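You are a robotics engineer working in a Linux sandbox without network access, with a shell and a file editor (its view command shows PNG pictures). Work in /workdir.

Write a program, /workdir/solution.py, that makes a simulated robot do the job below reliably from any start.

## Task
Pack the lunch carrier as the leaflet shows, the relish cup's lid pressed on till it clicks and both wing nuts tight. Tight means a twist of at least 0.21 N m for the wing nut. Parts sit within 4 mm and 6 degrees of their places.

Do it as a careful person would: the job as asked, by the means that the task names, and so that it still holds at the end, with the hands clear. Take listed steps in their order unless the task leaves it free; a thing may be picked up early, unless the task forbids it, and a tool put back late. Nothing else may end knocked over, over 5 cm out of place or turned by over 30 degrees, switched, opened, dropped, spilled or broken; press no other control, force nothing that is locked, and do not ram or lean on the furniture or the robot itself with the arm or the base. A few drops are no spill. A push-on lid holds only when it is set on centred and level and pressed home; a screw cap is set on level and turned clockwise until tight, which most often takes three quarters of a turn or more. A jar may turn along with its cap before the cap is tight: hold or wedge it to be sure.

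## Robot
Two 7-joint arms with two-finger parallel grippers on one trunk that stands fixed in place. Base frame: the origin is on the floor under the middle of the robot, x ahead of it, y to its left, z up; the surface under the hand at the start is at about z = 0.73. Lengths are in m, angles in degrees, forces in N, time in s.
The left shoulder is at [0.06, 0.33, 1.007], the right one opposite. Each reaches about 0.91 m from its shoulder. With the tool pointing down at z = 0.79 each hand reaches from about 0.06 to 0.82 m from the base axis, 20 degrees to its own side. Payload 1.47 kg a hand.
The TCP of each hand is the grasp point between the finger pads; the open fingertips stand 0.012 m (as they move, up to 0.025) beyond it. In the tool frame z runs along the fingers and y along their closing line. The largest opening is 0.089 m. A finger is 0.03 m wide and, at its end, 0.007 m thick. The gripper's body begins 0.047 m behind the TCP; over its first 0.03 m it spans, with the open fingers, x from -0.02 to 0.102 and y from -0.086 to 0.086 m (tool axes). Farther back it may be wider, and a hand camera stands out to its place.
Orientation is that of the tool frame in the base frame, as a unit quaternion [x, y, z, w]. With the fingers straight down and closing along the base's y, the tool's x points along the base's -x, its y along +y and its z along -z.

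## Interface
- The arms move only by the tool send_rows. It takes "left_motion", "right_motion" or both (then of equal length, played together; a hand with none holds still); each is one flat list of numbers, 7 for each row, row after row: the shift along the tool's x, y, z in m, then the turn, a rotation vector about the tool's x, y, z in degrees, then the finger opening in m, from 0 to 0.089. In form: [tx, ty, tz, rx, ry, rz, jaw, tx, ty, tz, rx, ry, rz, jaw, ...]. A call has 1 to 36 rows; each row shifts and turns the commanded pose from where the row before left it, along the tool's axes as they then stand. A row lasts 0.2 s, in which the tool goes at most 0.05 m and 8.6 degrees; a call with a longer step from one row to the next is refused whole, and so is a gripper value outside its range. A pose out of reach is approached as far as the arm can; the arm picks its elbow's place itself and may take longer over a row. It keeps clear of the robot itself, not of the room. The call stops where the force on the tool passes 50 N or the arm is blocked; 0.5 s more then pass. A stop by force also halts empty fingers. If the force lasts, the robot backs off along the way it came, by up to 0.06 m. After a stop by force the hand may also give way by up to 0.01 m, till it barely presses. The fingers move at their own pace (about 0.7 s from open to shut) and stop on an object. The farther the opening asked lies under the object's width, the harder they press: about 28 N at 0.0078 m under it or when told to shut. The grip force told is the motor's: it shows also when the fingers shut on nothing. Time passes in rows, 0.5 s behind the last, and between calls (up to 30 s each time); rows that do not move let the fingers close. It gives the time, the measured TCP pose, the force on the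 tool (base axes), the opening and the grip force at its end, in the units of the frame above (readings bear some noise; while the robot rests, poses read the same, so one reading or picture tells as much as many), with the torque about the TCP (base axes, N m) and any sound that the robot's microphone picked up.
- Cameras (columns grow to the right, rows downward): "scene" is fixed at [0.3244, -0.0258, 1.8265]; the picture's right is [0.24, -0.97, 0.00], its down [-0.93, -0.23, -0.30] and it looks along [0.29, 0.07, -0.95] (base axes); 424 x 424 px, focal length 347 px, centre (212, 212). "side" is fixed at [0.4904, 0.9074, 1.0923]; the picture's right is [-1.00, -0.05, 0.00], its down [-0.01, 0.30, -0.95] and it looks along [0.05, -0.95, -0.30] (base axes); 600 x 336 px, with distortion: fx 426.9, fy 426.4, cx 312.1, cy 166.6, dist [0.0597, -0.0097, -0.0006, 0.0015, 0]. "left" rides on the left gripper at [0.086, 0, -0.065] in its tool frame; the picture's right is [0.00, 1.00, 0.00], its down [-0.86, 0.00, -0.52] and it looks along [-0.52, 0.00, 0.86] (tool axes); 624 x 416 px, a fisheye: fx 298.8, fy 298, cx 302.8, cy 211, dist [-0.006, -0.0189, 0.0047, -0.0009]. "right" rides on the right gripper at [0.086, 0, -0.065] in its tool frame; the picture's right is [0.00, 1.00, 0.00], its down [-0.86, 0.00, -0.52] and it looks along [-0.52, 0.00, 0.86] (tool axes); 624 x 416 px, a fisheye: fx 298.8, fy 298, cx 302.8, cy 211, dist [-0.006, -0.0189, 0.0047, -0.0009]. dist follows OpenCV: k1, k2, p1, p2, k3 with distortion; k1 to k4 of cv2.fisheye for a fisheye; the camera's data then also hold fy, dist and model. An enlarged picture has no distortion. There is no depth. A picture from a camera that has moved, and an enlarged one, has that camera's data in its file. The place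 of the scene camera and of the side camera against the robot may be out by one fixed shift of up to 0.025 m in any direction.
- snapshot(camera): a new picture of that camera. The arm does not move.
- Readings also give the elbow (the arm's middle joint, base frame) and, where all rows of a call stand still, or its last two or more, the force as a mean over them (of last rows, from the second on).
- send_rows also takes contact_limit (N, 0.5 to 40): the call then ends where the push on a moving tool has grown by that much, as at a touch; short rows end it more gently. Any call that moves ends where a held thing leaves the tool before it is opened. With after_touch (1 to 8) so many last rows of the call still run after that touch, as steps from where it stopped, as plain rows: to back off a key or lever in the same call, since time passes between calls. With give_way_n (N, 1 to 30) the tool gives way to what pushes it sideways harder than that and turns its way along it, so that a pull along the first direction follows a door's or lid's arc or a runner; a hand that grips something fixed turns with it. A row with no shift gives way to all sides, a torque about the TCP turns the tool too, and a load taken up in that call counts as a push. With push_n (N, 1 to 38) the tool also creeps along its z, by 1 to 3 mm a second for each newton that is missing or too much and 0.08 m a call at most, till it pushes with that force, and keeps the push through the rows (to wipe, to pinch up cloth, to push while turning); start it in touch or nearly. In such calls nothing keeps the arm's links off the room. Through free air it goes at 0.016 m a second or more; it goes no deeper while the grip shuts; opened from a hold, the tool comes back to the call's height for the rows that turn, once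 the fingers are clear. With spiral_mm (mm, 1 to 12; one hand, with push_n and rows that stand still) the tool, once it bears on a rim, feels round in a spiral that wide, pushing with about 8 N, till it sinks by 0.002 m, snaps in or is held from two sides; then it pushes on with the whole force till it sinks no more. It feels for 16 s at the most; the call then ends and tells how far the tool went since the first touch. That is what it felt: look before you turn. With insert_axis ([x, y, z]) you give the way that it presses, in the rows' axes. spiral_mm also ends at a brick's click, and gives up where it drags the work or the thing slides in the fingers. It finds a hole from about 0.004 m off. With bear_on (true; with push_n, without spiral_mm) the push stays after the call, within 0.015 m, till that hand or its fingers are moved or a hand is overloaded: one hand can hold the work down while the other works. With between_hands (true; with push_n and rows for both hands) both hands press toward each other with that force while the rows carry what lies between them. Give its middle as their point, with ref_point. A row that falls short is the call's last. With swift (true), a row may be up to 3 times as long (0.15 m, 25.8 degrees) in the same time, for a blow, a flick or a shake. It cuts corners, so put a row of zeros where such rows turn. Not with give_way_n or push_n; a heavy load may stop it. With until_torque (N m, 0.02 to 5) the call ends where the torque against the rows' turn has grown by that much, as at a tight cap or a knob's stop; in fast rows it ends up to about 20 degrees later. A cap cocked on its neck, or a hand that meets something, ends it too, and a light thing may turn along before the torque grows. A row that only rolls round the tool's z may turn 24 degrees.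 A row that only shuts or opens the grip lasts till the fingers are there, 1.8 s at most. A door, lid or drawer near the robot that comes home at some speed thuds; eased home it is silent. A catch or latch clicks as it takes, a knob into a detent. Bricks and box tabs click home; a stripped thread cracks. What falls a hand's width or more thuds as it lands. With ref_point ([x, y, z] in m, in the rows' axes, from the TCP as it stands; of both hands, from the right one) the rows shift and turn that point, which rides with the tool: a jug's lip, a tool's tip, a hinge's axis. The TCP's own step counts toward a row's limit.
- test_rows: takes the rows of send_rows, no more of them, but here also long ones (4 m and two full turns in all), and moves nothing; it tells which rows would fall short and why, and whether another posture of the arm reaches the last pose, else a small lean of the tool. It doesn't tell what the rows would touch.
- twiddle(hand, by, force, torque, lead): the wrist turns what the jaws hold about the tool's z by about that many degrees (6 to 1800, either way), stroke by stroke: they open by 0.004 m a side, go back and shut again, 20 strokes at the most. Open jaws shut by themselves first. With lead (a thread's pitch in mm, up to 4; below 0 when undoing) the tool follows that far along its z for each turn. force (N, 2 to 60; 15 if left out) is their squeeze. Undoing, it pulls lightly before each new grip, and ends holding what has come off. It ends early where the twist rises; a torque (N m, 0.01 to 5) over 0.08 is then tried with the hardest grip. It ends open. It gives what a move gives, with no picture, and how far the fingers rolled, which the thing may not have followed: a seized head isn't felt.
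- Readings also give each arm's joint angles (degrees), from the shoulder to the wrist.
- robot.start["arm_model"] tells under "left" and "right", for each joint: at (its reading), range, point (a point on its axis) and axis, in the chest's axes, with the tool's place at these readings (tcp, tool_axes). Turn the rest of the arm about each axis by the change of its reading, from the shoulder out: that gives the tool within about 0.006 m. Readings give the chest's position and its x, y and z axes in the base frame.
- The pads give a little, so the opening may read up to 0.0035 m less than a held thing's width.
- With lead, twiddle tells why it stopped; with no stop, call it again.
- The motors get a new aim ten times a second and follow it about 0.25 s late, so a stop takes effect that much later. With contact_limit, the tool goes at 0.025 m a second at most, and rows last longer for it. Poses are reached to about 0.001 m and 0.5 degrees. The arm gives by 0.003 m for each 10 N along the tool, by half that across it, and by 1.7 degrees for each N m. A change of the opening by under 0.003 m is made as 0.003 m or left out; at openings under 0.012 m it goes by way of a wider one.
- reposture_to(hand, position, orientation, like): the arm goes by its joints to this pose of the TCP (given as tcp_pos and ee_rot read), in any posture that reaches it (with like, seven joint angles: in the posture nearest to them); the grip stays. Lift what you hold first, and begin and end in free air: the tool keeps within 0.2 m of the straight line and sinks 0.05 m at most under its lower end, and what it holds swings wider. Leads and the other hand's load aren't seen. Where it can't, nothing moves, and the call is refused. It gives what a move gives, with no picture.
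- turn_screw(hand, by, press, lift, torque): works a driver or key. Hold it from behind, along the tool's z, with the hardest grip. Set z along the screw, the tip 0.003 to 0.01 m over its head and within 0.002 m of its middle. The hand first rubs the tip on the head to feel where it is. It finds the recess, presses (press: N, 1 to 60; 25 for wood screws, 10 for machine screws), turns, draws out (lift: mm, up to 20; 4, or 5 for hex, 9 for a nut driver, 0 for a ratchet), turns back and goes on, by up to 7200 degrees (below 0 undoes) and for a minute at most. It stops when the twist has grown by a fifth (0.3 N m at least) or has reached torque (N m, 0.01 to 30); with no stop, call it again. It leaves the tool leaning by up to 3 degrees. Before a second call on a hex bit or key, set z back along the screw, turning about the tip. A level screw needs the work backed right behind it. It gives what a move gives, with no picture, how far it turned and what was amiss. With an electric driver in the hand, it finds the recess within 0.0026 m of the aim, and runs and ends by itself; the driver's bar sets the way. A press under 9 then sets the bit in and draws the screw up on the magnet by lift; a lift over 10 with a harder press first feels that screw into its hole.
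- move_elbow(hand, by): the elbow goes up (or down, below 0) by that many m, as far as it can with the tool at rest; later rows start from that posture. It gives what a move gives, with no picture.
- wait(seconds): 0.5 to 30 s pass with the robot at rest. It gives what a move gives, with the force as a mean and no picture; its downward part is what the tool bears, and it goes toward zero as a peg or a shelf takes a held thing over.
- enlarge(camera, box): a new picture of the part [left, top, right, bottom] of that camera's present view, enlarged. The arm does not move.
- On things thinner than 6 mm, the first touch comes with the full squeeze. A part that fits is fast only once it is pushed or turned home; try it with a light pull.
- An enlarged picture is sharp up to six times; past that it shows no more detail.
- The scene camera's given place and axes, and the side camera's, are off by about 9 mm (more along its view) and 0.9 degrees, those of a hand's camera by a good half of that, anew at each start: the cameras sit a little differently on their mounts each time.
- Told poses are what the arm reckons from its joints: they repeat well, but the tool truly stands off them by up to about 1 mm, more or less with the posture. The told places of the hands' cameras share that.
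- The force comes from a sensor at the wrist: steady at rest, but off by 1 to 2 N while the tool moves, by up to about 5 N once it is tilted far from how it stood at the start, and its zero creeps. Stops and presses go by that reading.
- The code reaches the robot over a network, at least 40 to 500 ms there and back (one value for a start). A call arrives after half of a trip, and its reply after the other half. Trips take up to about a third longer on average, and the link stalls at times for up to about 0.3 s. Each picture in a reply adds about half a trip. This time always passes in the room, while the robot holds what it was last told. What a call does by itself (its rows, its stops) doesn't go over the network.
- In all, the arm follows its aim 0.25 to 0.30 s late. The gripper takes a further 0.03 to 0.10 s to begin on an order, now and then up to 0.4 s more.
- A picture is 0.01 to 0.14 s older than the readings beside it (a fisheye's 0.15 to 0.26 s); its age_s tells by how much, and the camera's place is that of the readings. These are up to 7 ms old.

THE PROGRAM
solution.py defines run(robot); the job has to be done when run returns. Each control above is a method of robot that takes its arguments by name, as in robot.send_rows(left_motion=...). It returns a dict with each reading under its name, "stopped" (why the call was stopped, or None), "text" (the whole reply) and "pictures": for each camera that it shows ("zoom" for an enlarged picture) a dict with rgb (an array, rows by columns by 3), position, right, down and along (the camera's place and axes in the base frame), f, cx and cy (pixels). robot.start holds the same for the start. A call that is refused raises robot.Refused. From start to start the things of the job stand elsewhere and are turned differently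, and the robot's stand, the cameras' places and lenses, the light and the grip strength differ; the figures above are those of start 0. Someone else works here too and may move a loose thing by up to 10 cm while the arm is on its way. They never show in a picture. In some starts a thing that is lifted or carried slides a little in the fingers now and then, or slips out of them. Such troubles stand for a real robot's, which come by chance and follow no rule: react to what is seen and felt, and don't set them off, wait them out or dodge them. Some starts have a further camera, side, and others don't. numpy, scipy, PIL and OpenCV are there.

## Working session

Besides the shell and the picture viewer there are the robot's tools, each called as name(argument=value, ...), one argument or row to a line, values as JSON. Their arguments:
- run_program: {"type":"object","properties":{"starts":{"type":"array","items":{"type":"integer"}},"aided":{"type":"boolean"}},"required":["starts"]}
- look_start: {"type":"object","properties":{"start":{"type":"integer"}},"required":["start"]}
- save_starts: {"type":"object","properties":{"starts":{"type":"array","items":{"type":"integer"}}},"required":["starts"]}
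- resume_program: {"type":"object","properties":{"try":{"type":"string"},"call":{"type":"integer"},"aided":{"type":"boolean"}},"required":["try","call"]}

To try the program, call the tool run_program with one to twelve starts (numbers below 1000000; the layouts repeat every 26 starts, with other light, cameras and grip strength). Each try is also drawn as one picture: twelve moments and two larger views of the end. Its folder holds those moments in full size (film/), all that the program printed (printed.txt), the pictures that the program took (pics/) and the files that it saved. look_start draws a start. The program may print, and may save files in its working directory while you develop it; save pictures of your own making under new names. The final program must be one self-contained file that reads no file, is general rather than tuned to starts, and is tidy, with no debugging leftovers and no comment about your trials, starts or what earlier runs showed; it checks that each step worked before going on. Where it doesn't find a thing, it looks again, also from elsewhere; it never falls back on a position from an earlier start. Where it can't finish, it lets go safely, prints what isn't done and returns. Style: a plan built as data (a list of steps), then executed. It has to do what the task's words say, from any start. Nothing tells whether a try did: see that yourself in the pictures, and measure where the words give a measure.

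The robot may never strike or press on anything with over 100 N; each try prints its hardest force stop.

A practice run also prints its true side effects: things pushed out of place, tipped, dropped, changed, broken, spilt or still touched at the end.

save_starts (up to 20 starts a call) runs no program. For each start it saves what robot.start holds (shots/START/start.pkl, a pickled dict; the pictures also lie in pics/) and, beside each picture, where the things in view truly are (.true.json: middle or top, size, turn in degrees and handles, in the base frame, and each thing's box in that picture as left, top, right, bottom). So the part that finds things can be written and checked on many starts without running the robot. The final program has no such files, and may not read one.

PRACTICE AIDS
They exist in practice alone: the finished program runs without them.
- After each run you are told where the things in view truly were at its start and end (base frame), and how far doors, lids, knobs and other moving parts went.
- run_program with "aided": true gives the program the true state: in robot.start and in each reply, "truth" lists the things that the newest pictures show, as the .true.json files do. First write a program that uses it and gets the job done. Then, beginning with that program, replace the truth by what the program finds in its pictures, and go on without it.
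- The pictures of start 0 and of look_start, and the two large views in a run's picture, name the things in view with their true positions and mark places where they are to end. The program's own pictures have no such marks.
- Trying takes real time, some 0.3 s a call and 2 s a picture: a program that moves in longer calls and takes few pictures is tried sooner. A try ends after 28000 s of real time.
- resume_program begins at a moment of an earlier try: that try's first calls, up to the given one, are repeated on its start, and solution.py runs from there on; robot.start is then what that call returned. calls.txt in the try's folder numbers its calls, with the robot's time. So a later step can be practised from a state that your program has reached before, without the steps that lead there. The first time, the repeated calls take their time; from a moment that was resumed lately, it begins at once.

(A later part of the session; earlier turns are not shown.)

```bash
cd /workdir && wc -l src/*.py dev/*.py && cat build.sh && cat src/10_geometry.py src/20_gripper.py src/25_parts.py
```

```text
  205 src/10_geometry.py
   37 src/20_gripper.py
  139 src/25_parts.py
  218 src/30_vision.py
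  104 src/35_finding.py
  172 src/40_hand.py
   25 src/45_grips.py
  161 src/50_job.py
   57 dev/ba.py
   37 dev/base.py
   34 dev/fing.py
   18 dev/fing2.py
   21 dev/fing3.py
   20 dev/fing4.py
   18 dev/fing5.py
   30 dev/fing6.py
   30 dev/fit2.py
   18 dev/fit3.py
   10 dev/fit4.py
   46 dev/fitparts.py
   46 dev/geo.py
   44 dev/hooks.py
   25 dev/lib.py
   12 dev/mont.py
   12 dev/montage.py
   16 dev/showlog.py
    7 dev/truths.py
    4 dev/vs.py
   19 dev/x1.py
   27 dev/x2.py
 1612 total
#!/bin/bash
# usage: build.sh [dev files...]  -> solution.py
cd /workdir; cat src/*.py "$@" > solution.py; python -m py_compile solution.py && wc -l solution.py
import functools
import itertools
from dataclasses import dataclass, field

import cv2
import numpy as np
from scipy.spatial.transform import Rotation

MM = 0.001
X, Y, Z = np.eye(3)


# ---------------------------------------------------------------- geometry

def unit(v):
    return np.asarray(v, float) / (np.linalg.norm(v, axis=-1, keepdims=True) + 1e-12)


def rot(axis, degrees):
    return Rotation.from_rotvec(unit(axis) * degrees, degrees=True).as_matrix()


def pose(place=(0, 0, 0), axes=np.eye(3)):
    T = np.eye(4)
    T[:3, :3], T[:3, 3] = axes, place
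    return T


def turn(axis, degrees):
    return pose(axes=rot(axis, degrees))


def inv(T):
    return pose(-T[:3, :3].T @ T[:3, 3], T[:3, :3].T)


def carry(T, points):
    return np.asarray(points, float) @ T[:3, :3].T + T[:3, 3]


def shifted(T, by):
    return pose(by) @ T


def twist(v):
    return pose(v[:3], Rotation.from_rotvec(v[3:]).as_matrix())


def untwist(T):
    return np.r_[T[:3, 3], Rotation.from_matrix(T[:3, :3]).as_rotvec()]


def gap(A, B):
    """Distance (m) and angle (degrees) between two poses."""
    v = untwist(inv(A) @ B)
    return np.linalg.norm(v[:3]), np.degrees(np.linalg.norm(v[3:]))


def wrap(degrees, period=360):
    return (degrees + period / 2) % period - period / 2


def yaw_of(T):
    return np.degrees(np.arctan2(T[1, 0], T[0, 0]))


def tilt_of(T):
    return np.degrees(np.arccos(np.clip(T[2, 2], -1, 1)))


def level(place, yaw):
    return pose(place, rot(Z, yaw))


def flat(v):
    return np.array([v[0], v[1], 0.0])


def blend(A, B, share):
    v = untwist(inv(A) @ B)
    return A @ twist(v * share)


def leeway(shift, rise, tilt, yaw):
    """How far a fit may leave its guess, in mm and degrees of the thing's own axes."""
    return np.r_[np.array([shift, shift, rise]) * MM, np.radians([tilt, tilt, yaw])] + 1e-7


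def grid(*axes):
    return np.stack(np.meshgrid(*axes, indexing="ij"), -1).reshape(-1, len(axes))


def span(half, step):
    n = int(round(half / step))
    return np.arange(-n, n + 1) * step


class Convex:
    """A convex solid: the points with normals @ point <= offsets."""

    def __init__(self, normals, offsets):
        self.normals, self.offsets = normals, offsets

    def blocks(self, eye, points):
        rays = points - eye
        rates = rays @ self.normals.T + 1e-12
        cuts = (self.offsets - self.normals @ eye) / rates
        enter, leave = np.where(rates < 0, cuts, 0).max(1), np.where(rates > 0, cuts, 1).min(1)
        return (np.minimum(leave, 1) - np.maximum(enter, 0)) * np.linalg.norm(rays, axis=1) > 0.4 * MM


class Box(Convex):
    """A solid box, given by its ranges in mm."""

    def __init__(self, x, y, z):
        self.low, self.high = np.sort(np.array([x, y, z], float) * MM, axis=1).T
        super().__init__(np.vstack([np.eye(3), -np.eye(3)]), np.r_[self.high, -self.low])

    def distance(self, points):
        out = np.maximum(self.low - points, points - self.high)
        return np.linalg.norm(np.maximum(out, 0), axis=1) + np.minimum(out.max(1), 0)

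    def skin(self, step=6 * MM):
        points = grid(*[np.linspace(a, b, int((b - a) / step) + 2) for a, b in zip(self.low, self.high)])
        return points[self.distance(points) > -1e-6]


class Plate(Convex):
    """A convex polygon in the xz plane, with a thickness to both sides; given in mm."""

    def __init__(self, corners, half):
        self.corners = np.array([(x, y, z) for y in (-half, half) for x, z in corners]) * MM
        ring = self.corners[:len(corners)]
        normals = unit(np.cross(np.roll(ring, -1, 0) - ring, Y))
        normals *= np.sign(((ring - ring.mean(0)) * normals).sum(1))[:, None]
        super().__init__(np.vstack([normals, Y, -Y]), np.r_[(normals * ring).sum(1), half * MM, half * MM])

    def skin(self):
        return self.corners


class Drum:
    """A solid upright cylinder, given in mm."""

    def __init__(self, radius, z, x=0):
        self.radius, self.z, self.centre = radius * MM, np.array(z) * MM, np.array([x * MM, 0])

    def blocks(self, eye, points):
        rays = points - eye + 1e-12
        start = eye[:2] - self.centre
        a, b = (rays[:, :2] ** 2).sum(1), rays[:, :2] @ start
        root = np.sqrt(np.maximum(b * b - a * (start @ start - self.radius ** 2), 0))
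        ends = np.sort((self.z[:, None] - eye[2]) / rays[:, 2], axis=0)
        enter, leave = np.maximum((-b - root) / a, ends[0]), np.minimum((-b + root) / a, ends[1])
        return (np.minimum(leave, 1) - np.maximum(enter, 0)) * np.linalg.norm(rays, axis=1) > 0.4 * MM

    def skin(self, step=6 * MM):
        a = np.linspace(0, 2 * np.pi, int(2 * np.pi * self.radius / step) + 4, endpoint=False)
        ring = self.centre + self.radius * np.c_[np.cos(a), np.sin(a)]
        heights = np.linspace(*self.z, int(np.ptp(self.z) / step) + 2)
        return np.vstack([np.c_[ring, np.full(len(a), z)] for z in heights])


def hidden(solids, eye, points):
    out = np.zeros(len(points), bool)
    for solid in solids:
        out |= solid.blocks(eye, points)
    return out


# Outlines are arrays with a row for each point: its place, then its tangent. They are given in mm.

def arc(centre, radius, n, start=0, end=360):
    a = np.radians(start + (np.arange(n) + 0.5) * (end - start) / n)
    out = np.c_[np.cos(a), np.sin(a), 0 * a]
    return np.c_[(centre + radius * out) * MM, np.cross(Z, out)]


def line(a, b, n):
    a, b = np.array(a, float), np.array(b, float)
    return np.c_[(a + (np.arange(n)[:, None] + 0.5) / n * (b - a)) * MM, np.tile(unit(b - a), (n, 1))]


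def flanks(eye, x, radius, z, n):
    """The two side lines of an upright cylinder, as seen from eye."""
    to = eye[:2] / MM - (x, 0)
    far = np.linalg.norm(to)
    if far < 1.5 * radius:
        return np.zeros((0, 6))
    angles = np.arctan2(to[1], to[0]) + np.array([-1, 1]) * np.arccos(radius / far)
    feet = [(x + radius * np.cos(a), radius * np.sin(a)) for a in angles]
    return np.vstack([line((*foot, z[0]), (*foot, z[1]), n) for foot in feet])


def near_arc(eye, radius, z, n):
    """The part of a circle round the z axis that faces the eye."""
    far = np.hypot(*eye[:2]) / MM
    if far < 1.15 * radius:
        return np.zeros((0, 6))
    middle, half = np.degrees(np.arctan2(eye[1], eye[0])), np.degrees(np.arccos(radius / far))
    return arc((0, 0, z), radius, n, middle - half, middle + half)


def placed(T, outline):
    return np.c_[carry(T, outline[:, :3]), outline[:, 3:] @ T[:3, :3].T]


# ---------------------------------------------------------------- the gripper

WIDE_OPEN = 0.089
CAMERA_MOUNT = pose((0.0864, 0, -0.0644), rot(Y, -31.15) @ rot(Z, 90))


def fingertip(opening):
    """How far the fingertips stand beyond the TCP; the linkage draws them back as it opens."""
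    return np.sqrt(0.055 ** 2 - (opening / 2 - 0.0089) ** 2) - 0.0305


def finger_solids(opening, margin=0.0):
    inner, tip, m = opening / 2 / MM, fingertip(opening) / MM, margin
    return [Box((-wide - m, wide + m), (side * (inner + near - m), side * (inner + far + m)), (back, tip - short + m))
            for side in (-1, 1)
            for wide, near, far, back, short in ((15.8, 0, 7, tip - 40, 0), (8, 0, 14, tip - 40, 10),
                                                 (17, 0, 23, -50, 37), (12, 0, 44, -85, 52))]


BODY_SOLIDS = [Box((-24, 24), (-53, 53), (-75, -46)), Box((-31, 31), (-53, 53), (-115, -75)),
               Box((-42, 42), (-53, 53), (-200, -115)), Box((-59, -30), (-20, 20), (-125, -76))]
CAMERA_SOLIDS = [Box((70, 112), (-20, 20), (-100, -52)), Box((30, 80), (-12, 12), (-135, -80))]


def finger_outline(opening):
    """The edges of the fingers that the hand's own camera sees against the background."""
    tip, parts = fingertip(opening) / MM - 0.2, []
    for side in (-1, 1):
        def at(x, out, back):
            return x, side * (opening / 2 / MM + out), tip - back

        parts += [line(at(-14.6, 0.05, 3), at(-14.6, 0.05, 33), 16), line(at(15.8, 3, 1), at(15.8, 5.2, 1), 4),
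                  line(at(15.8, 7.06, 3), at(15.8, 7.06, 10), 6), line(at(-11, 0.05, 0), at(11, 0.05, 0), 10),
                  line(at(7.6, 14.1, 16), at(7.6, 14.1, 35), 12), line(at(7.6, 11.5, 9.87), at(7.6, 13.5, 9.87), 4)]
    return np.vstack(parts)


# ---------------------------------------------------------------- the parts (own axes: z up from the foot, in mm)

SIDES = (-1, 1)
ROD_X, ROD_TOP = 74, 200


class Shape:
    """What a part looks like. plan is a flat outline by which it is searched for, period its symmetry in degrees
    (0 if it is round), patch some points of its own colour, grain (mm) the size of its details."""

    period, colour, solids, grain = 180, None, [], 2.0

    @property
    def leeway(self):
        return leeway(4, 4, 3, 4 if self.period else 0)

    def edges(self, eye):
        return self.plan

    def outline(self, eye):
        edges = self.edges(eye)
        return edges[~hidden(self.solids, eye, edges[:, :3])]

    def skin(self):
        return np.vstack([solid.skin() for solid in self.solids])


class Rod(Shape):
    """The threaded end of a rod, with its axes at the tip."""

    name, period, grain, leeway = "rod", 0, 0.3, leeway(2, 0, 0, 0)

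    def edges(self, eye):
        back = np.degrees(np.arctan2(-eye[1], -eye[0]))
        return np.vstack([arc((0, 0, 0), 2, 20), arc((0, 0, -1.8), 3.03, 12, back - 80, back + 80),
                          flanks(eye, 0, 3.03, (-13, -3), 7), flanks(eye, 0, 3, (-40, -17), 4),
                          near_arc(eye, 3, -13.8, 6)])


class Frame(Shape):
    name, leeway = "frame", leeway(4, 1, 0, 4)
    plan = np.vstack([arc((0, 0, 3), 60, 20, a, a + 140) for a in (20, 200)]
                     + [line((s * 62, t * 13, 3), (s * 85, t * 13, 3), 6) for s in SIDES for t in SIDES]
                     + [line((s * 86, -11, 3), (s * 86, 11, 3), 6) for s in SIDES])
    solids = ([Drum(59.5, (0, 2.5)), Box((-85.5, 85.5), (-12.5, 12.5), (0, 2.5))]
              + [Drum(2.7, (0, ROD_TOP), s * ROD_X) for s in SIDES])

    def edges(self, eye):
        return np.vstack([self.plan] + [flanks(eye, s * ROD_X, 3, (15, ROD_TOP - 2), 10) for s in SIDES])


class Pan(Shape):
    plan = np.vstack([arc((0, 0, 41), 56.1, 44), arc((0, 0, 41), 52.1, 44)]
                     + [arc((s * ROD_X, 0, 34), 4.12, 12) for s in SIDES]
                     + [arc((s * ROD_X, 0, 34), 10.97, 16, 90 * (1 - s) - 115, 90 * (1 - s) + 115) for s in SIDES]
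                     + [line((s * 58, t * 8.9, 34), (s * 66, t * 8.9, 34), 3) for s in SIDES for t in SIDES])
    patch = np.vstack([arc((s * ROD_X, 0, 34), 7.5, 12) for s in SIDES])[:, :3]
    solids = ([Drum(55.6, (4, 40.7)), Drum(51, (0, 4))] + [Drum(10.7, (28, 33.8), s * ROD_X) for s in SIDES]
              + [Box((-70, 70), (-8.7, 8.7), (28, 33.8))])

    def __init__(self, name, colour):
        self.name, self.colour = name, colour

    def edges(self, eye):
        return np.vstack([self.plan, flanks(eye, 0, 55.7, (8, 26), 4), near_arc(eye, 55.7, 4.4, 12)])


class Cup(Shape):
    name, period, colour = "relish cup", 0, (150, 50, 80)
    plan = np.vstack([arc((0, 0, 24), 22.95, 32), arc((0, 0, 24), 20.4, 32)])
    patch = arc((0, 0, 20), 9, 16)[:, :3]
    solids = [Drum(22.8, (1, 23.8))]

    def edges(self, eye):
        return np.vstack([self.plan, flanks(eye, 0, 23, (4, 22), 6), near_arc(eye, 23, 2, 16)])


class CupLid(Shape):
    name, period, colour = "relish cup lid", 0, (210, 95, 30)
    plan = arc((0, 0, 11.1), 26.45, 48)
    patch = arc((0, 0, 12), 14, 16)[:, :3]
    solids = [Drum(26.2, (0, 10.9))]

    def edges(self, eye):
        return np.vstack([self.plan, flanks(eye, 0, 26.5, (1, 10), 4), near_arc(eye, 26.5, 0, 20)])


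class PanLid(Shape):
    name, period, colour = "pan lid", 0, (200, 190, 170)
    plan = arc((0, 0, 7.9), 55.9, 64)
    patch = arc((0, 0, 8), 38, 24)[:, :3]
    solids = [Drum(55.5, (4, 7.7)), Drum(51, (0, 4)), Drum(10.5, (8, 24)), Drum(12.2, (24, 26.8))]

    def edges(self, eye):
        return np.vstack([self.plan, arc((0, 0, 27), 12.4, 24), flanks(eye, 0, 10.7, (10, 22), 4),
                          near_arc(eye, 10.7, 8.7, 12)])


class Handle(Shape):
    name, colour = "handle", (140, 75, 55)
    plan = np.vstack([line((-84, s * 12, 35), (84, s * 12, 35), 28) for s in SIDES]
                     + [line((s * 85.9, -11, 35), (s * 85.9, 11, 35), 8) for s in SIDES]
                     + [arc((s * ROD_X, 0, 35), 4, 16) for s in SIDES])
    patch = line((-16, 0, 73), (16, 0, 73), 12)[:, :3]
    solids = ([Box((-85.7, 85.7), (-11.8, 11.8), (31, 34.8)), Box((-22, 22), (-6, 6), (66, 78)),
               Box((-32, 32), (-2.5, 2.5), (69, 75))]
              + [Box((s * 81, s * 85.7), (-11.8, 11.8), (0, 31)) for s in SIDES]
              + [Drum(2.6, (35, 70), s * 30) for s in SIDES])

    def edges(self, eye):
        to = eye / MM - (0, 0, 72)
        angles = np.arctan2(to[2], to[1]) + np.array(SIDES) * np.arccos(min(1, 7.4 / np.hypot(*to[1:])))
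        wood = [line((-12, y, 72 + z), (12, y, 72 + z), 8) for y, z in 7.4 * np.c_[np.cos(angles), np.sin(angles)]]
        return np.vstack([self.plan] + wood + [flanks(eye, s * 30, 2.9, (42, 62), 4) for s in SIDES])


class Nut(Shape):
    name, colour, grain = "wing nut", (145, 105, 35), 0.9
    wing = [(4.6, 0.3), (11, 0.3), (16, 7.1), (16, 16.3), (14.3, 18.7), (10.8, 18.7), (8.3, 17.1), (4.6, 7.6)]
    patch = grid([-13, -11, -9, 9, 11, 13], [0], [7, 10, 13]) * MM

    def __init__(self):
        self.solids = [Drum(6.85, (0.1, 8.9))] + [Plate([(s * x * 0.99, z) for x, z in self.wing], 1.75) for s in SIDES]
        self.fixed = np.vstack(
            [arc((0, 0, z), 7, 8, a, a + 130) for z in (0, 9) for a in (25, 205)]
            + [line((s * a[0], y, a[1]), (s * b[0], y, b[1]), n) for s in SIDES for y in (-1.88, 1.88)
               for a, b, n in zip(self.wing, self.wing[1:], (2, 5, 6, 1, 2, 1, 6))]
            + [line((s * 6.75, y, 1), (s * 6.75, y, 8), 3) for s in SIDES for y in (-1.95, 1.95)])

    def edges(self, eye):
        return np.vstack([self.fixed, flanks(eye, 0, 7, (0.5, 8.5), 4)] + [arc((0, 0, z), 3.27, 12) for z in (0, 9)])


ROD, FRAME, CUP, CUP_LID, PAN_LID, HANDLE, NUT = Rod(), Frame(), Cup(), CupLid(), PanLid(), Handle(), Nut()
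BLUE, YELLOW = Pan("blue pan", (40, 60, 140)), Pan("yellow pan", (215, 165, 35))
GREEN, RED = Pan("green pan", (60, 120, 70)), Pan("red pan", (160, 40, 35))
```

```bash
cd /workdir && cat src/30_vision.py src/35_finding.py
```

```text
# ---------------------------------------------------------------- pictures and model fitting

def sample(image, pixels):
    flat_pixels = np.clip(pixels.reshape(-1, 2), -9, 9999).astype(np.float32)
    count = len(flat_pixels)
    rows = np.resize(flat_pixels, (count // 1024 + 1, 1024, 2))
    values = cv2.remap(image, rows, None, cv2.INTER_LINEAR, borderMode=cv2.BORDER_REPLICATE)
    return values.reshape(-1, *image.shape[2:])[:count].reshape(*pixels.shape[:-1], *image.shape[2:])


def edge_field(image, blur):
    """Edge directions as doubled angles, of length near 1 on clear edges and near 0 elsewhere."""
    image = cv2.GaussianBlur(image, (0, 0), max(0.5, blur / 2))
    gx, gy = (cv2.Sobel(image, cv2.CV_32F, *d, scale=1 / 8) for d in ((1, 0), (0, 1)))
    xx, yy, xy = (cv2.GaussianBlur(v.sum(2), (0, 0), blur) for v in (gx * gx, gy * gy, gx * gy))
    return np.dstack([xx - yy, 2 * xy]) / (xx + yy + 9 / max(1, blur) ** 1.5)[..., None]


def doubled(n):
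    return np.stack([n[..., 0] ** 2 - n[..., 1] ** 2, 2 * n[..., 0] * n[..., 1]], -1)


def peaks(scores, count, apart):
    """The (row, column) of the highest few peaks of a map."""
    scores, found = scores.copy(), []
    for _ in range(count):
        row, column = np.unravel_index(scores.argmax(), scores.shape)
        found.append((row, column))
        cv2.circle(scores, (int(column), int(row)), apart, -9, -1)
    return found


class View:
    """A hand camera's picture, with the poses of the tool and the camera when it was taken."""

    def __init__(self, picture, mount, opening):
        axes = Rotation.from_matrix(np.c_[picture["right"], picture["down"], picture["along"]]).as_matrix()
        self.tool = pose(picture["position"], axes) @ inv(CAMERA_MOUNT)
        self.camera = self.tool @ mount
        self.opening = opening
        self.rgb = picture["rgb"]
        self.focal = np.array([picture["f"], picture.get("fy", picture["f"])])
        self.centre = np.array([picture["cx"], picture["cy"]]) - 0.5
        self.lens = picture["dist"] if picture.get("model") == "fisheye" else None
        self.size = np.array(self.rgb.shape[1::-1])
        self.image = cv2.GaussianBlur(16 * np.sqrt(self.rgb.astype(np.float32) + 4), (0, 0), 0.8)
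        self.fields, self.screens = {}, []

    @property
    def eye(self):
        return self.camera[:3, 3]

    def project(self, points):
        p = carry(inv(self.camera), points)
        if self.lens is None:
            return self.centre + self.focal * p[..., :2] / np.maximum(p[..., 2:], 1e-4)
        r = np.linalg.norm(p[..., :2], axis=-1, keepdims=True) + 1e-12
        a = np.arctan2(r, p[..., 2:])
        bent = a * np.polyval([*self.lens[::-1], 1], np.minimum(a, 1.5) ** 2)
        return self.centre + self.focal * p[..., :2] / r * bent

    def scale(self, point):
        """Pixels for each metre at a point."""
        return self.focal[0] / np.linalg.norm(point - self.eye)

    def inside(self, pixels, border=3):
        return ((pixels > border) & (pixels < self.size - border)).all(-1)

    def behind_hand(self, points):
        back = inv(self.tool)
        solids = finger_solids(self.opening, 0.5) + BODY_SOLIDS[:2]
        return hidden(solids, carry(back, self.eye), carry(back, points))

    def shows(self, points):
        return self.inside(self.project(points)) & ~self.behind_hand(points)

    def normals(self, outline):
        pixels = self.project(outline[..., :3])
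        along = unit(self.project(outline[..., :3] + 1e-4 * outline[..., 3:]) - pixels)
        return pixels, along[..., ::-1] * (1, -1)

    def colour(self, points):
        """The middle colour of those points that are in sight, or None."""
        points = points[self.shows(points)]
        return np.median(sample(self.rgb, self.project(points)), axis=0) if len(points) > 2 else None

    def field(self, blur):
        blur = round(2 * max(blur, 0.5)) / 2
        if blur not in self.fields:
            self.fields[blur] = edge_field(self.image, blur)
        return self.fields[blur]

    def agreement(self, outline, blur):
        """For each outline point, how well the picture has an edge along it (1 at best, 0 by chance)."""
        pixels, n = self.normals(outline)
        return (sample(self.field(blur), pixels) * doubled(n)).sum(-1) * self.inside(pixels)

    def edges(self, outline, reach):
        """The clearest near edge across each outline point: its pixel, the normal, and whether there is one."""
        pixels, n = self.normals(outline)
        steps = span(reach + 1, 0.5)
        across = pixels[:, None] + steps[:, None] * n[:, None]
        profile = sum(sample(self.image, across + k * n[:, None, ::-1] * (1, -1)) for k in (-1.5, 0, 1.5)) / 3
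        slope = np.linalg.norm(profile[:, 2:] - profile[:, :-2], axis=2)
        before, here, after, steps = slope[:, :-2], slope[:, 1:-1], slope[:, 2:], steps[2:-2]
        merit = np.where((here >= before) & (here > after) & (here > 2), np.sqrt(here), 0)
        merit = merit * np.exp(-(steps / reach) ** 2)
        best = np.arange(len(outline)), merit.argmax(1)
        bend = np.minimum(before[best] - 2 * here[best] + after[best], -1e-6)
        offset = steps[best[1]] + np.clip(0.25 * (before[best] - after[best]) / bend, -0.5, 0.5)
        return pixels + offset[:, None] * n, n, (merit[best] > 0) & self.inside(pixels)


def solve(misses, x, sigma, soft):
    """Robust Gauss-Newton: makes misses(x) (pixels) small, while x stays within about sigma of zero."""
    for _ in range(5):
        r = misses(x)
        slopes = np.column_stack([(misses(x + 1e-6 * e) - r) / 1e-6 for e in np.eye(len(x))])
        weighted = slopes.T / (1 + (r / soft) ** 2)
        x = x - np.linalg.solve(weighted @ slopes + np.diag(sigma ** -2.0), weighted @ r + x * sigma ** -2.0)
    return x


def seen_outline(shape, T, view):
    """The outline points of a shape at T that neither the hand nor the view's screens (shape, pose) hide."""
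    outline = shape.outline(carry(inv(T), view.eye))
    points = carry(T, outline[:, :3])
    keep = view.shows(points)
    for other, at in view.screens:
        if other is not shape:
            keep &= ~hidden(other.solids, carry(inv(at), view.eye), carry(inv(at), points))
    return outline[keep]


def match(shape, T, views):
    """How well the views show the shape at T: near 1 if they do, near 0 if not."""
    parts = [v.agreement(placed(T, seen_outline(shape, T, v)), 1) for v in views]
    values = np.concatenate(parts)
    return values.sum() / max(len(values), 30)


def refine(shape, guess, views, sigma, reaches=(2.0, 1.2, 0.7, 0.4)):
    """Draws a pose onto the edges in the views; reaches are the search widths in mm, round by round."""
    x = np.zeros(6)
    for reach in reaches:
        T, marks = guess @ twist(x), []
        for view in views:
            outline = seen_outline(shape, T, view)
            if len(outline) > 5:
                width = max(2.0, reach * MM * view.scale(carry(T, outline[:, :3].mean(0))))
                pixels, n, found = view.edges(placed(T, outline), width)
                marks.append((view, outline[found, :3], pixels[found], n[found]))
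        if not marks:
            break

        def misses(v):
            at = guess @ twist(v)
            return np.concatenate([((w.project(carry(at, p)) - q) * n).sum(1) for w, p, q, n in marks])

        x = solve(misses, x, sigma, max(0.7, width / 4))
    return guess @ twist(x)


def search(shape, poses, shifts, view, blur, keep=4, points=60):
    """Tries each pose at each shift and gives the best few that differ; blur (mm) is how loosely they must fit."""
    found = []
    for T in poses:
        middle = shifted(T, shifts.mean(0))
        outline = shape.outline(carry(inv(middle), view.eye))
        if np.ptp(shifts, axis=0).max() < 0.05:
            outline = seen_outline(shape, middle, view)
        if len(outline) < 8:
            continue
        outline = placed(T, outline[np.linspace(0, len(outline) - 1, min(points, len(outline))).astype(int)])
        width = blur * MM * view.scale(outline[:, :3].mean(0) + shifts.mean(0))
        scores = view.agreement(outline + np.c_[shifts, 0 * shifts][:, None], width).mean(1)
        for _ in range(keep):
            i = scores.argmax()
            found.append((scores[i], shifted(T, shifts[i])))
            scores[np.linalg.norm(shifts - shifts[i], axis=1) < 4 * blur * MM] = -1
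    best = []
    for _, T in sorted(found, key=lambda f: -f[0]):
        if all(gap(T, B)[0] > 3 * blur * MM or gap(T, B)[1] > 25 for B in best):
            best.append(T)
        if len(best) == keep:
            break
    return best


def find_mount(views):
    """The camera's true place on the hand, from the fingers in its pictures; and how well they fit."""
    outlines = [placed(view.tool, finger_outline(view.opening)) for view in views]
    mount, offset = CAMERA_MOUNT, np.zeros(3)
    for half, step in ((24 * MM, 3 * MM), (3 * MM, 0.75 * MM)):
        shifts = offset + grid(*[span(half, step)] * 3)
        scores = 0
        for view, outline in zip(views, outlines):
            view.camera = view.tool @ CAMERA_MOUNT
            moves = np.c_[shifts @ view.tool[:3, :3].T, 0 * shifts][:, None]
            scores = scores + view.agreement(outline - moves, 0.5 * step * view.scale(view.tool[:3, 3])).mean(1)
        offset = shifts[np.argmax(scores)]
    x, rough = np.zeros(6), shifted(CAMERA_MOUNT, offset)

    def misses(v):
        for view in views:
            view.camera = view.tool @ rough @ twist(v)
        return np.concatenate([((view.project(outline[:, :3]) - q) * n).sum(1) * found
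                               for view, outline, (q, n, found) in zip(views, outlines, marks)])

    for reach in (8, 5, 3, 2):
        for view in views:
            view.camera = view.tool @ rough @ twist(x)
        marks = [view.edges(outline, reach) for view, outline in zip(views, outlines)]
        x = solve(misses, x, leeway(10, 10, 0.6, 0.6), max(0.7, reach / 4))
    found = np.concatenate([m[2] for m in marks])
    return rough @ twist(x), np.mean(found & (np.abs(misses(x)) < 0.8))


# ---------------------------------------------------------------- finding parts

TABLE_Z, BOARD_Z = 0.730, 0.738
CELL = 1.5 * MM
LYING = pose((0, 9.5 * MM, 7 * MM), rot(X, 90))
UPRIGHT = np.eye(4)


def overhead(view, z):
    """The table's width round the camera as a map on the plane at height z: its points and their pixels."""
    xs, ys = np.arange(0.36, 0.96, CELL), view.eye[1] + span(0.45, CELL)
    points = np.dstack([*np.meshgrid(xs, ys), np.full((len(ys), len(xs)), z)])
    return points, view.project(points)


def tint(rgb):
    logs = np.log(np.asarray(rgb, float) + 12)
    return logs - logs.mean(-1, keepdims=True)


def right_colour(shape, T, view):
    seen = None if shape.colour is None else view.colour(carry(T, shape.patch))
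    if seen is None:
        return shape.colour is None
    rivals = [BLUE, YELLOW, GREEN, RED] if isinstance(shape, Pan) else [shape]
    off = {rival: np.linalg.norm(tint(seen) - tint(rival.colour)) for rival in rivals}
    return off[shape] < 0.6 and off[shape] == min(off.values())


def yaws(shape, step):
    return np.arange(0, shape.period or step, step)


def best_fit(shape, guesses, view, reaches):
    """The best of the guesses once each is drawn onto the picture: (match, pose)."""
    fits = [refine(shape, T, [view], shape.leeway, reaches) for T in guesses]
    return max([(match(shape, T, [view]), T) for T in fits if right_colour(shape, T, view)],
               key=lambda fit: fit[0], default=(0, None))


def spot(shape, view, z):
    """Searches a whole picture for a part that stands at about the height z: (match, pose)."""
    points, pixels = overhead(view, z + shape.plan[0, 2])
    edges = edge_field(sample(view.image, pixels), 1.5) * view.inside(pixels)[..., None]
    half, scores = int(0.09 / CELL), -1
    for yaw in yaws(shape, 5):
        plan = placed(turn(Z, yaw), shape.plan)
        column, row = np.round(plan[:, :2] / CELL).astype(int).T + half
        stencil = np.zeros((2 * half + 1, 2 * half + 1, 2), np.float32)
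        np.add.at(stencil, (row, column), -doubled(plan[:, 3:5]) / len(plan))
        scores = np.maximum(scores, sum(cv2.filter2D(edges[..., k], -1, stencil[..., k],
                                                     borderType=cv2.BORDER_CONSTANT) for k in (0, 1)))
    shifts = grid(span(3 * MM, 1.5 * MM), span(3 * MM, 1.5 * MM), [0])
    guesses = [T for at in peaks(scores, 6, 16) for T in
               search(shape, [level((*points[at][:2], z), yaw) for yaw in yaws(shape, 4)], shifts, view, 1.5, keep=1)]
    return best_fit(shape, guesses, view, (4, 3, 2, 1.5, 1))


def brass_blobs(view, count):
    """Places on the table where something small is yellower than its surroundings, the likeliest first."""
    points, pixels = overhead(view, BOARD_Z + 7 * MM)
    yellow = tint(sample(cv2.GaussianBlur(view.rgb, (0, 0), 0.8), pixels)) @ (0.3, 0.7, -1.0)
    levels = np.clip(80 * yellow + 80, 0, 255).astype(np.uint8)
    ground = cv2.morphologyEx(cv2.medianBlur(levels, 5), cv2.MORPH_OPEN,
                              cv2.getStructuringElement(cv2.MORPH_ELLIPSE, (21, 21)))
    scores = cv2.GaussianBlur((levels.astype(np.float32) - ground) * view.inside(pixels, 8), (0, 0), 4)
    return [points[at] for at in peaks(scores, count, 16) if scores[at] > 4]


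def nut_near(point, view, reach):
    """Fits a nut, upright or on its side, within reach (mm) of a point: (match, pose)."""
    shifts = grid(span(reach * MM, 1 * MM), span(reach * MM, 1 * MM), [0])
    foot = (*point[:2], BOARD_Z)
    guesses = [T for rest, period in ((UPRIGHT, 180), (LYING, 360)) for T in
               search(NUT, [level(foot, yaw) @ rest for yaw in range(0, period, 10)], shifts, view, 1.0, keep=3)]
    return best_fit(NUT, guesses, view, (2, 1.5, 1, 0.7, 0.4))


def near_fit(shape, guess, view, reach):
    """Fits a part that is within reach (mm) of a guess: (match, pose)."""
    step = min(reach / 4, shape.grain)
    turns = [guess @ turn(Z, a) for a in (span(reach, reach / 3) if shape.period else [0])]
    shifts = grid(span(reach, step), span(reach, step), [0]) * MM
    guesses = search(shape, turns, shifts, view, step, keep=2)
    return best_fit(shape, [guess] + guesses, view, shape.grain * np.array([1.5, 1, 0.6, 0.35, 0.2]))


def frame_from(guess, sightings):
    """The frame's pose that fits lines of sight (side, eye, a point on it) to its rod tips; and the worst miss."""
    def at(x):
        return level(guess[:3, 3] + x[:3], yaw_of(guess) + np.degrees(x[3]))

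    def misses(x):
        return np.concatenate([np.cross(rod_tip(at(x), side)[:3, 3] - eye, unit(point - eye))
                               for side, eye, point in sightings]) / (0.2 * MM)

    x = solve(misses, np.zeros(4), np.array([0.02, 0.02, 0.7 * MM, 0.2]), soft=10)
    return at(x), np.abs(misses(x)).max() * 0.2 * MM


def rod_tip(frame, side):
    return frame @ pose((side * ROD_X * MM, 0, ROD_TOP * MM))
```

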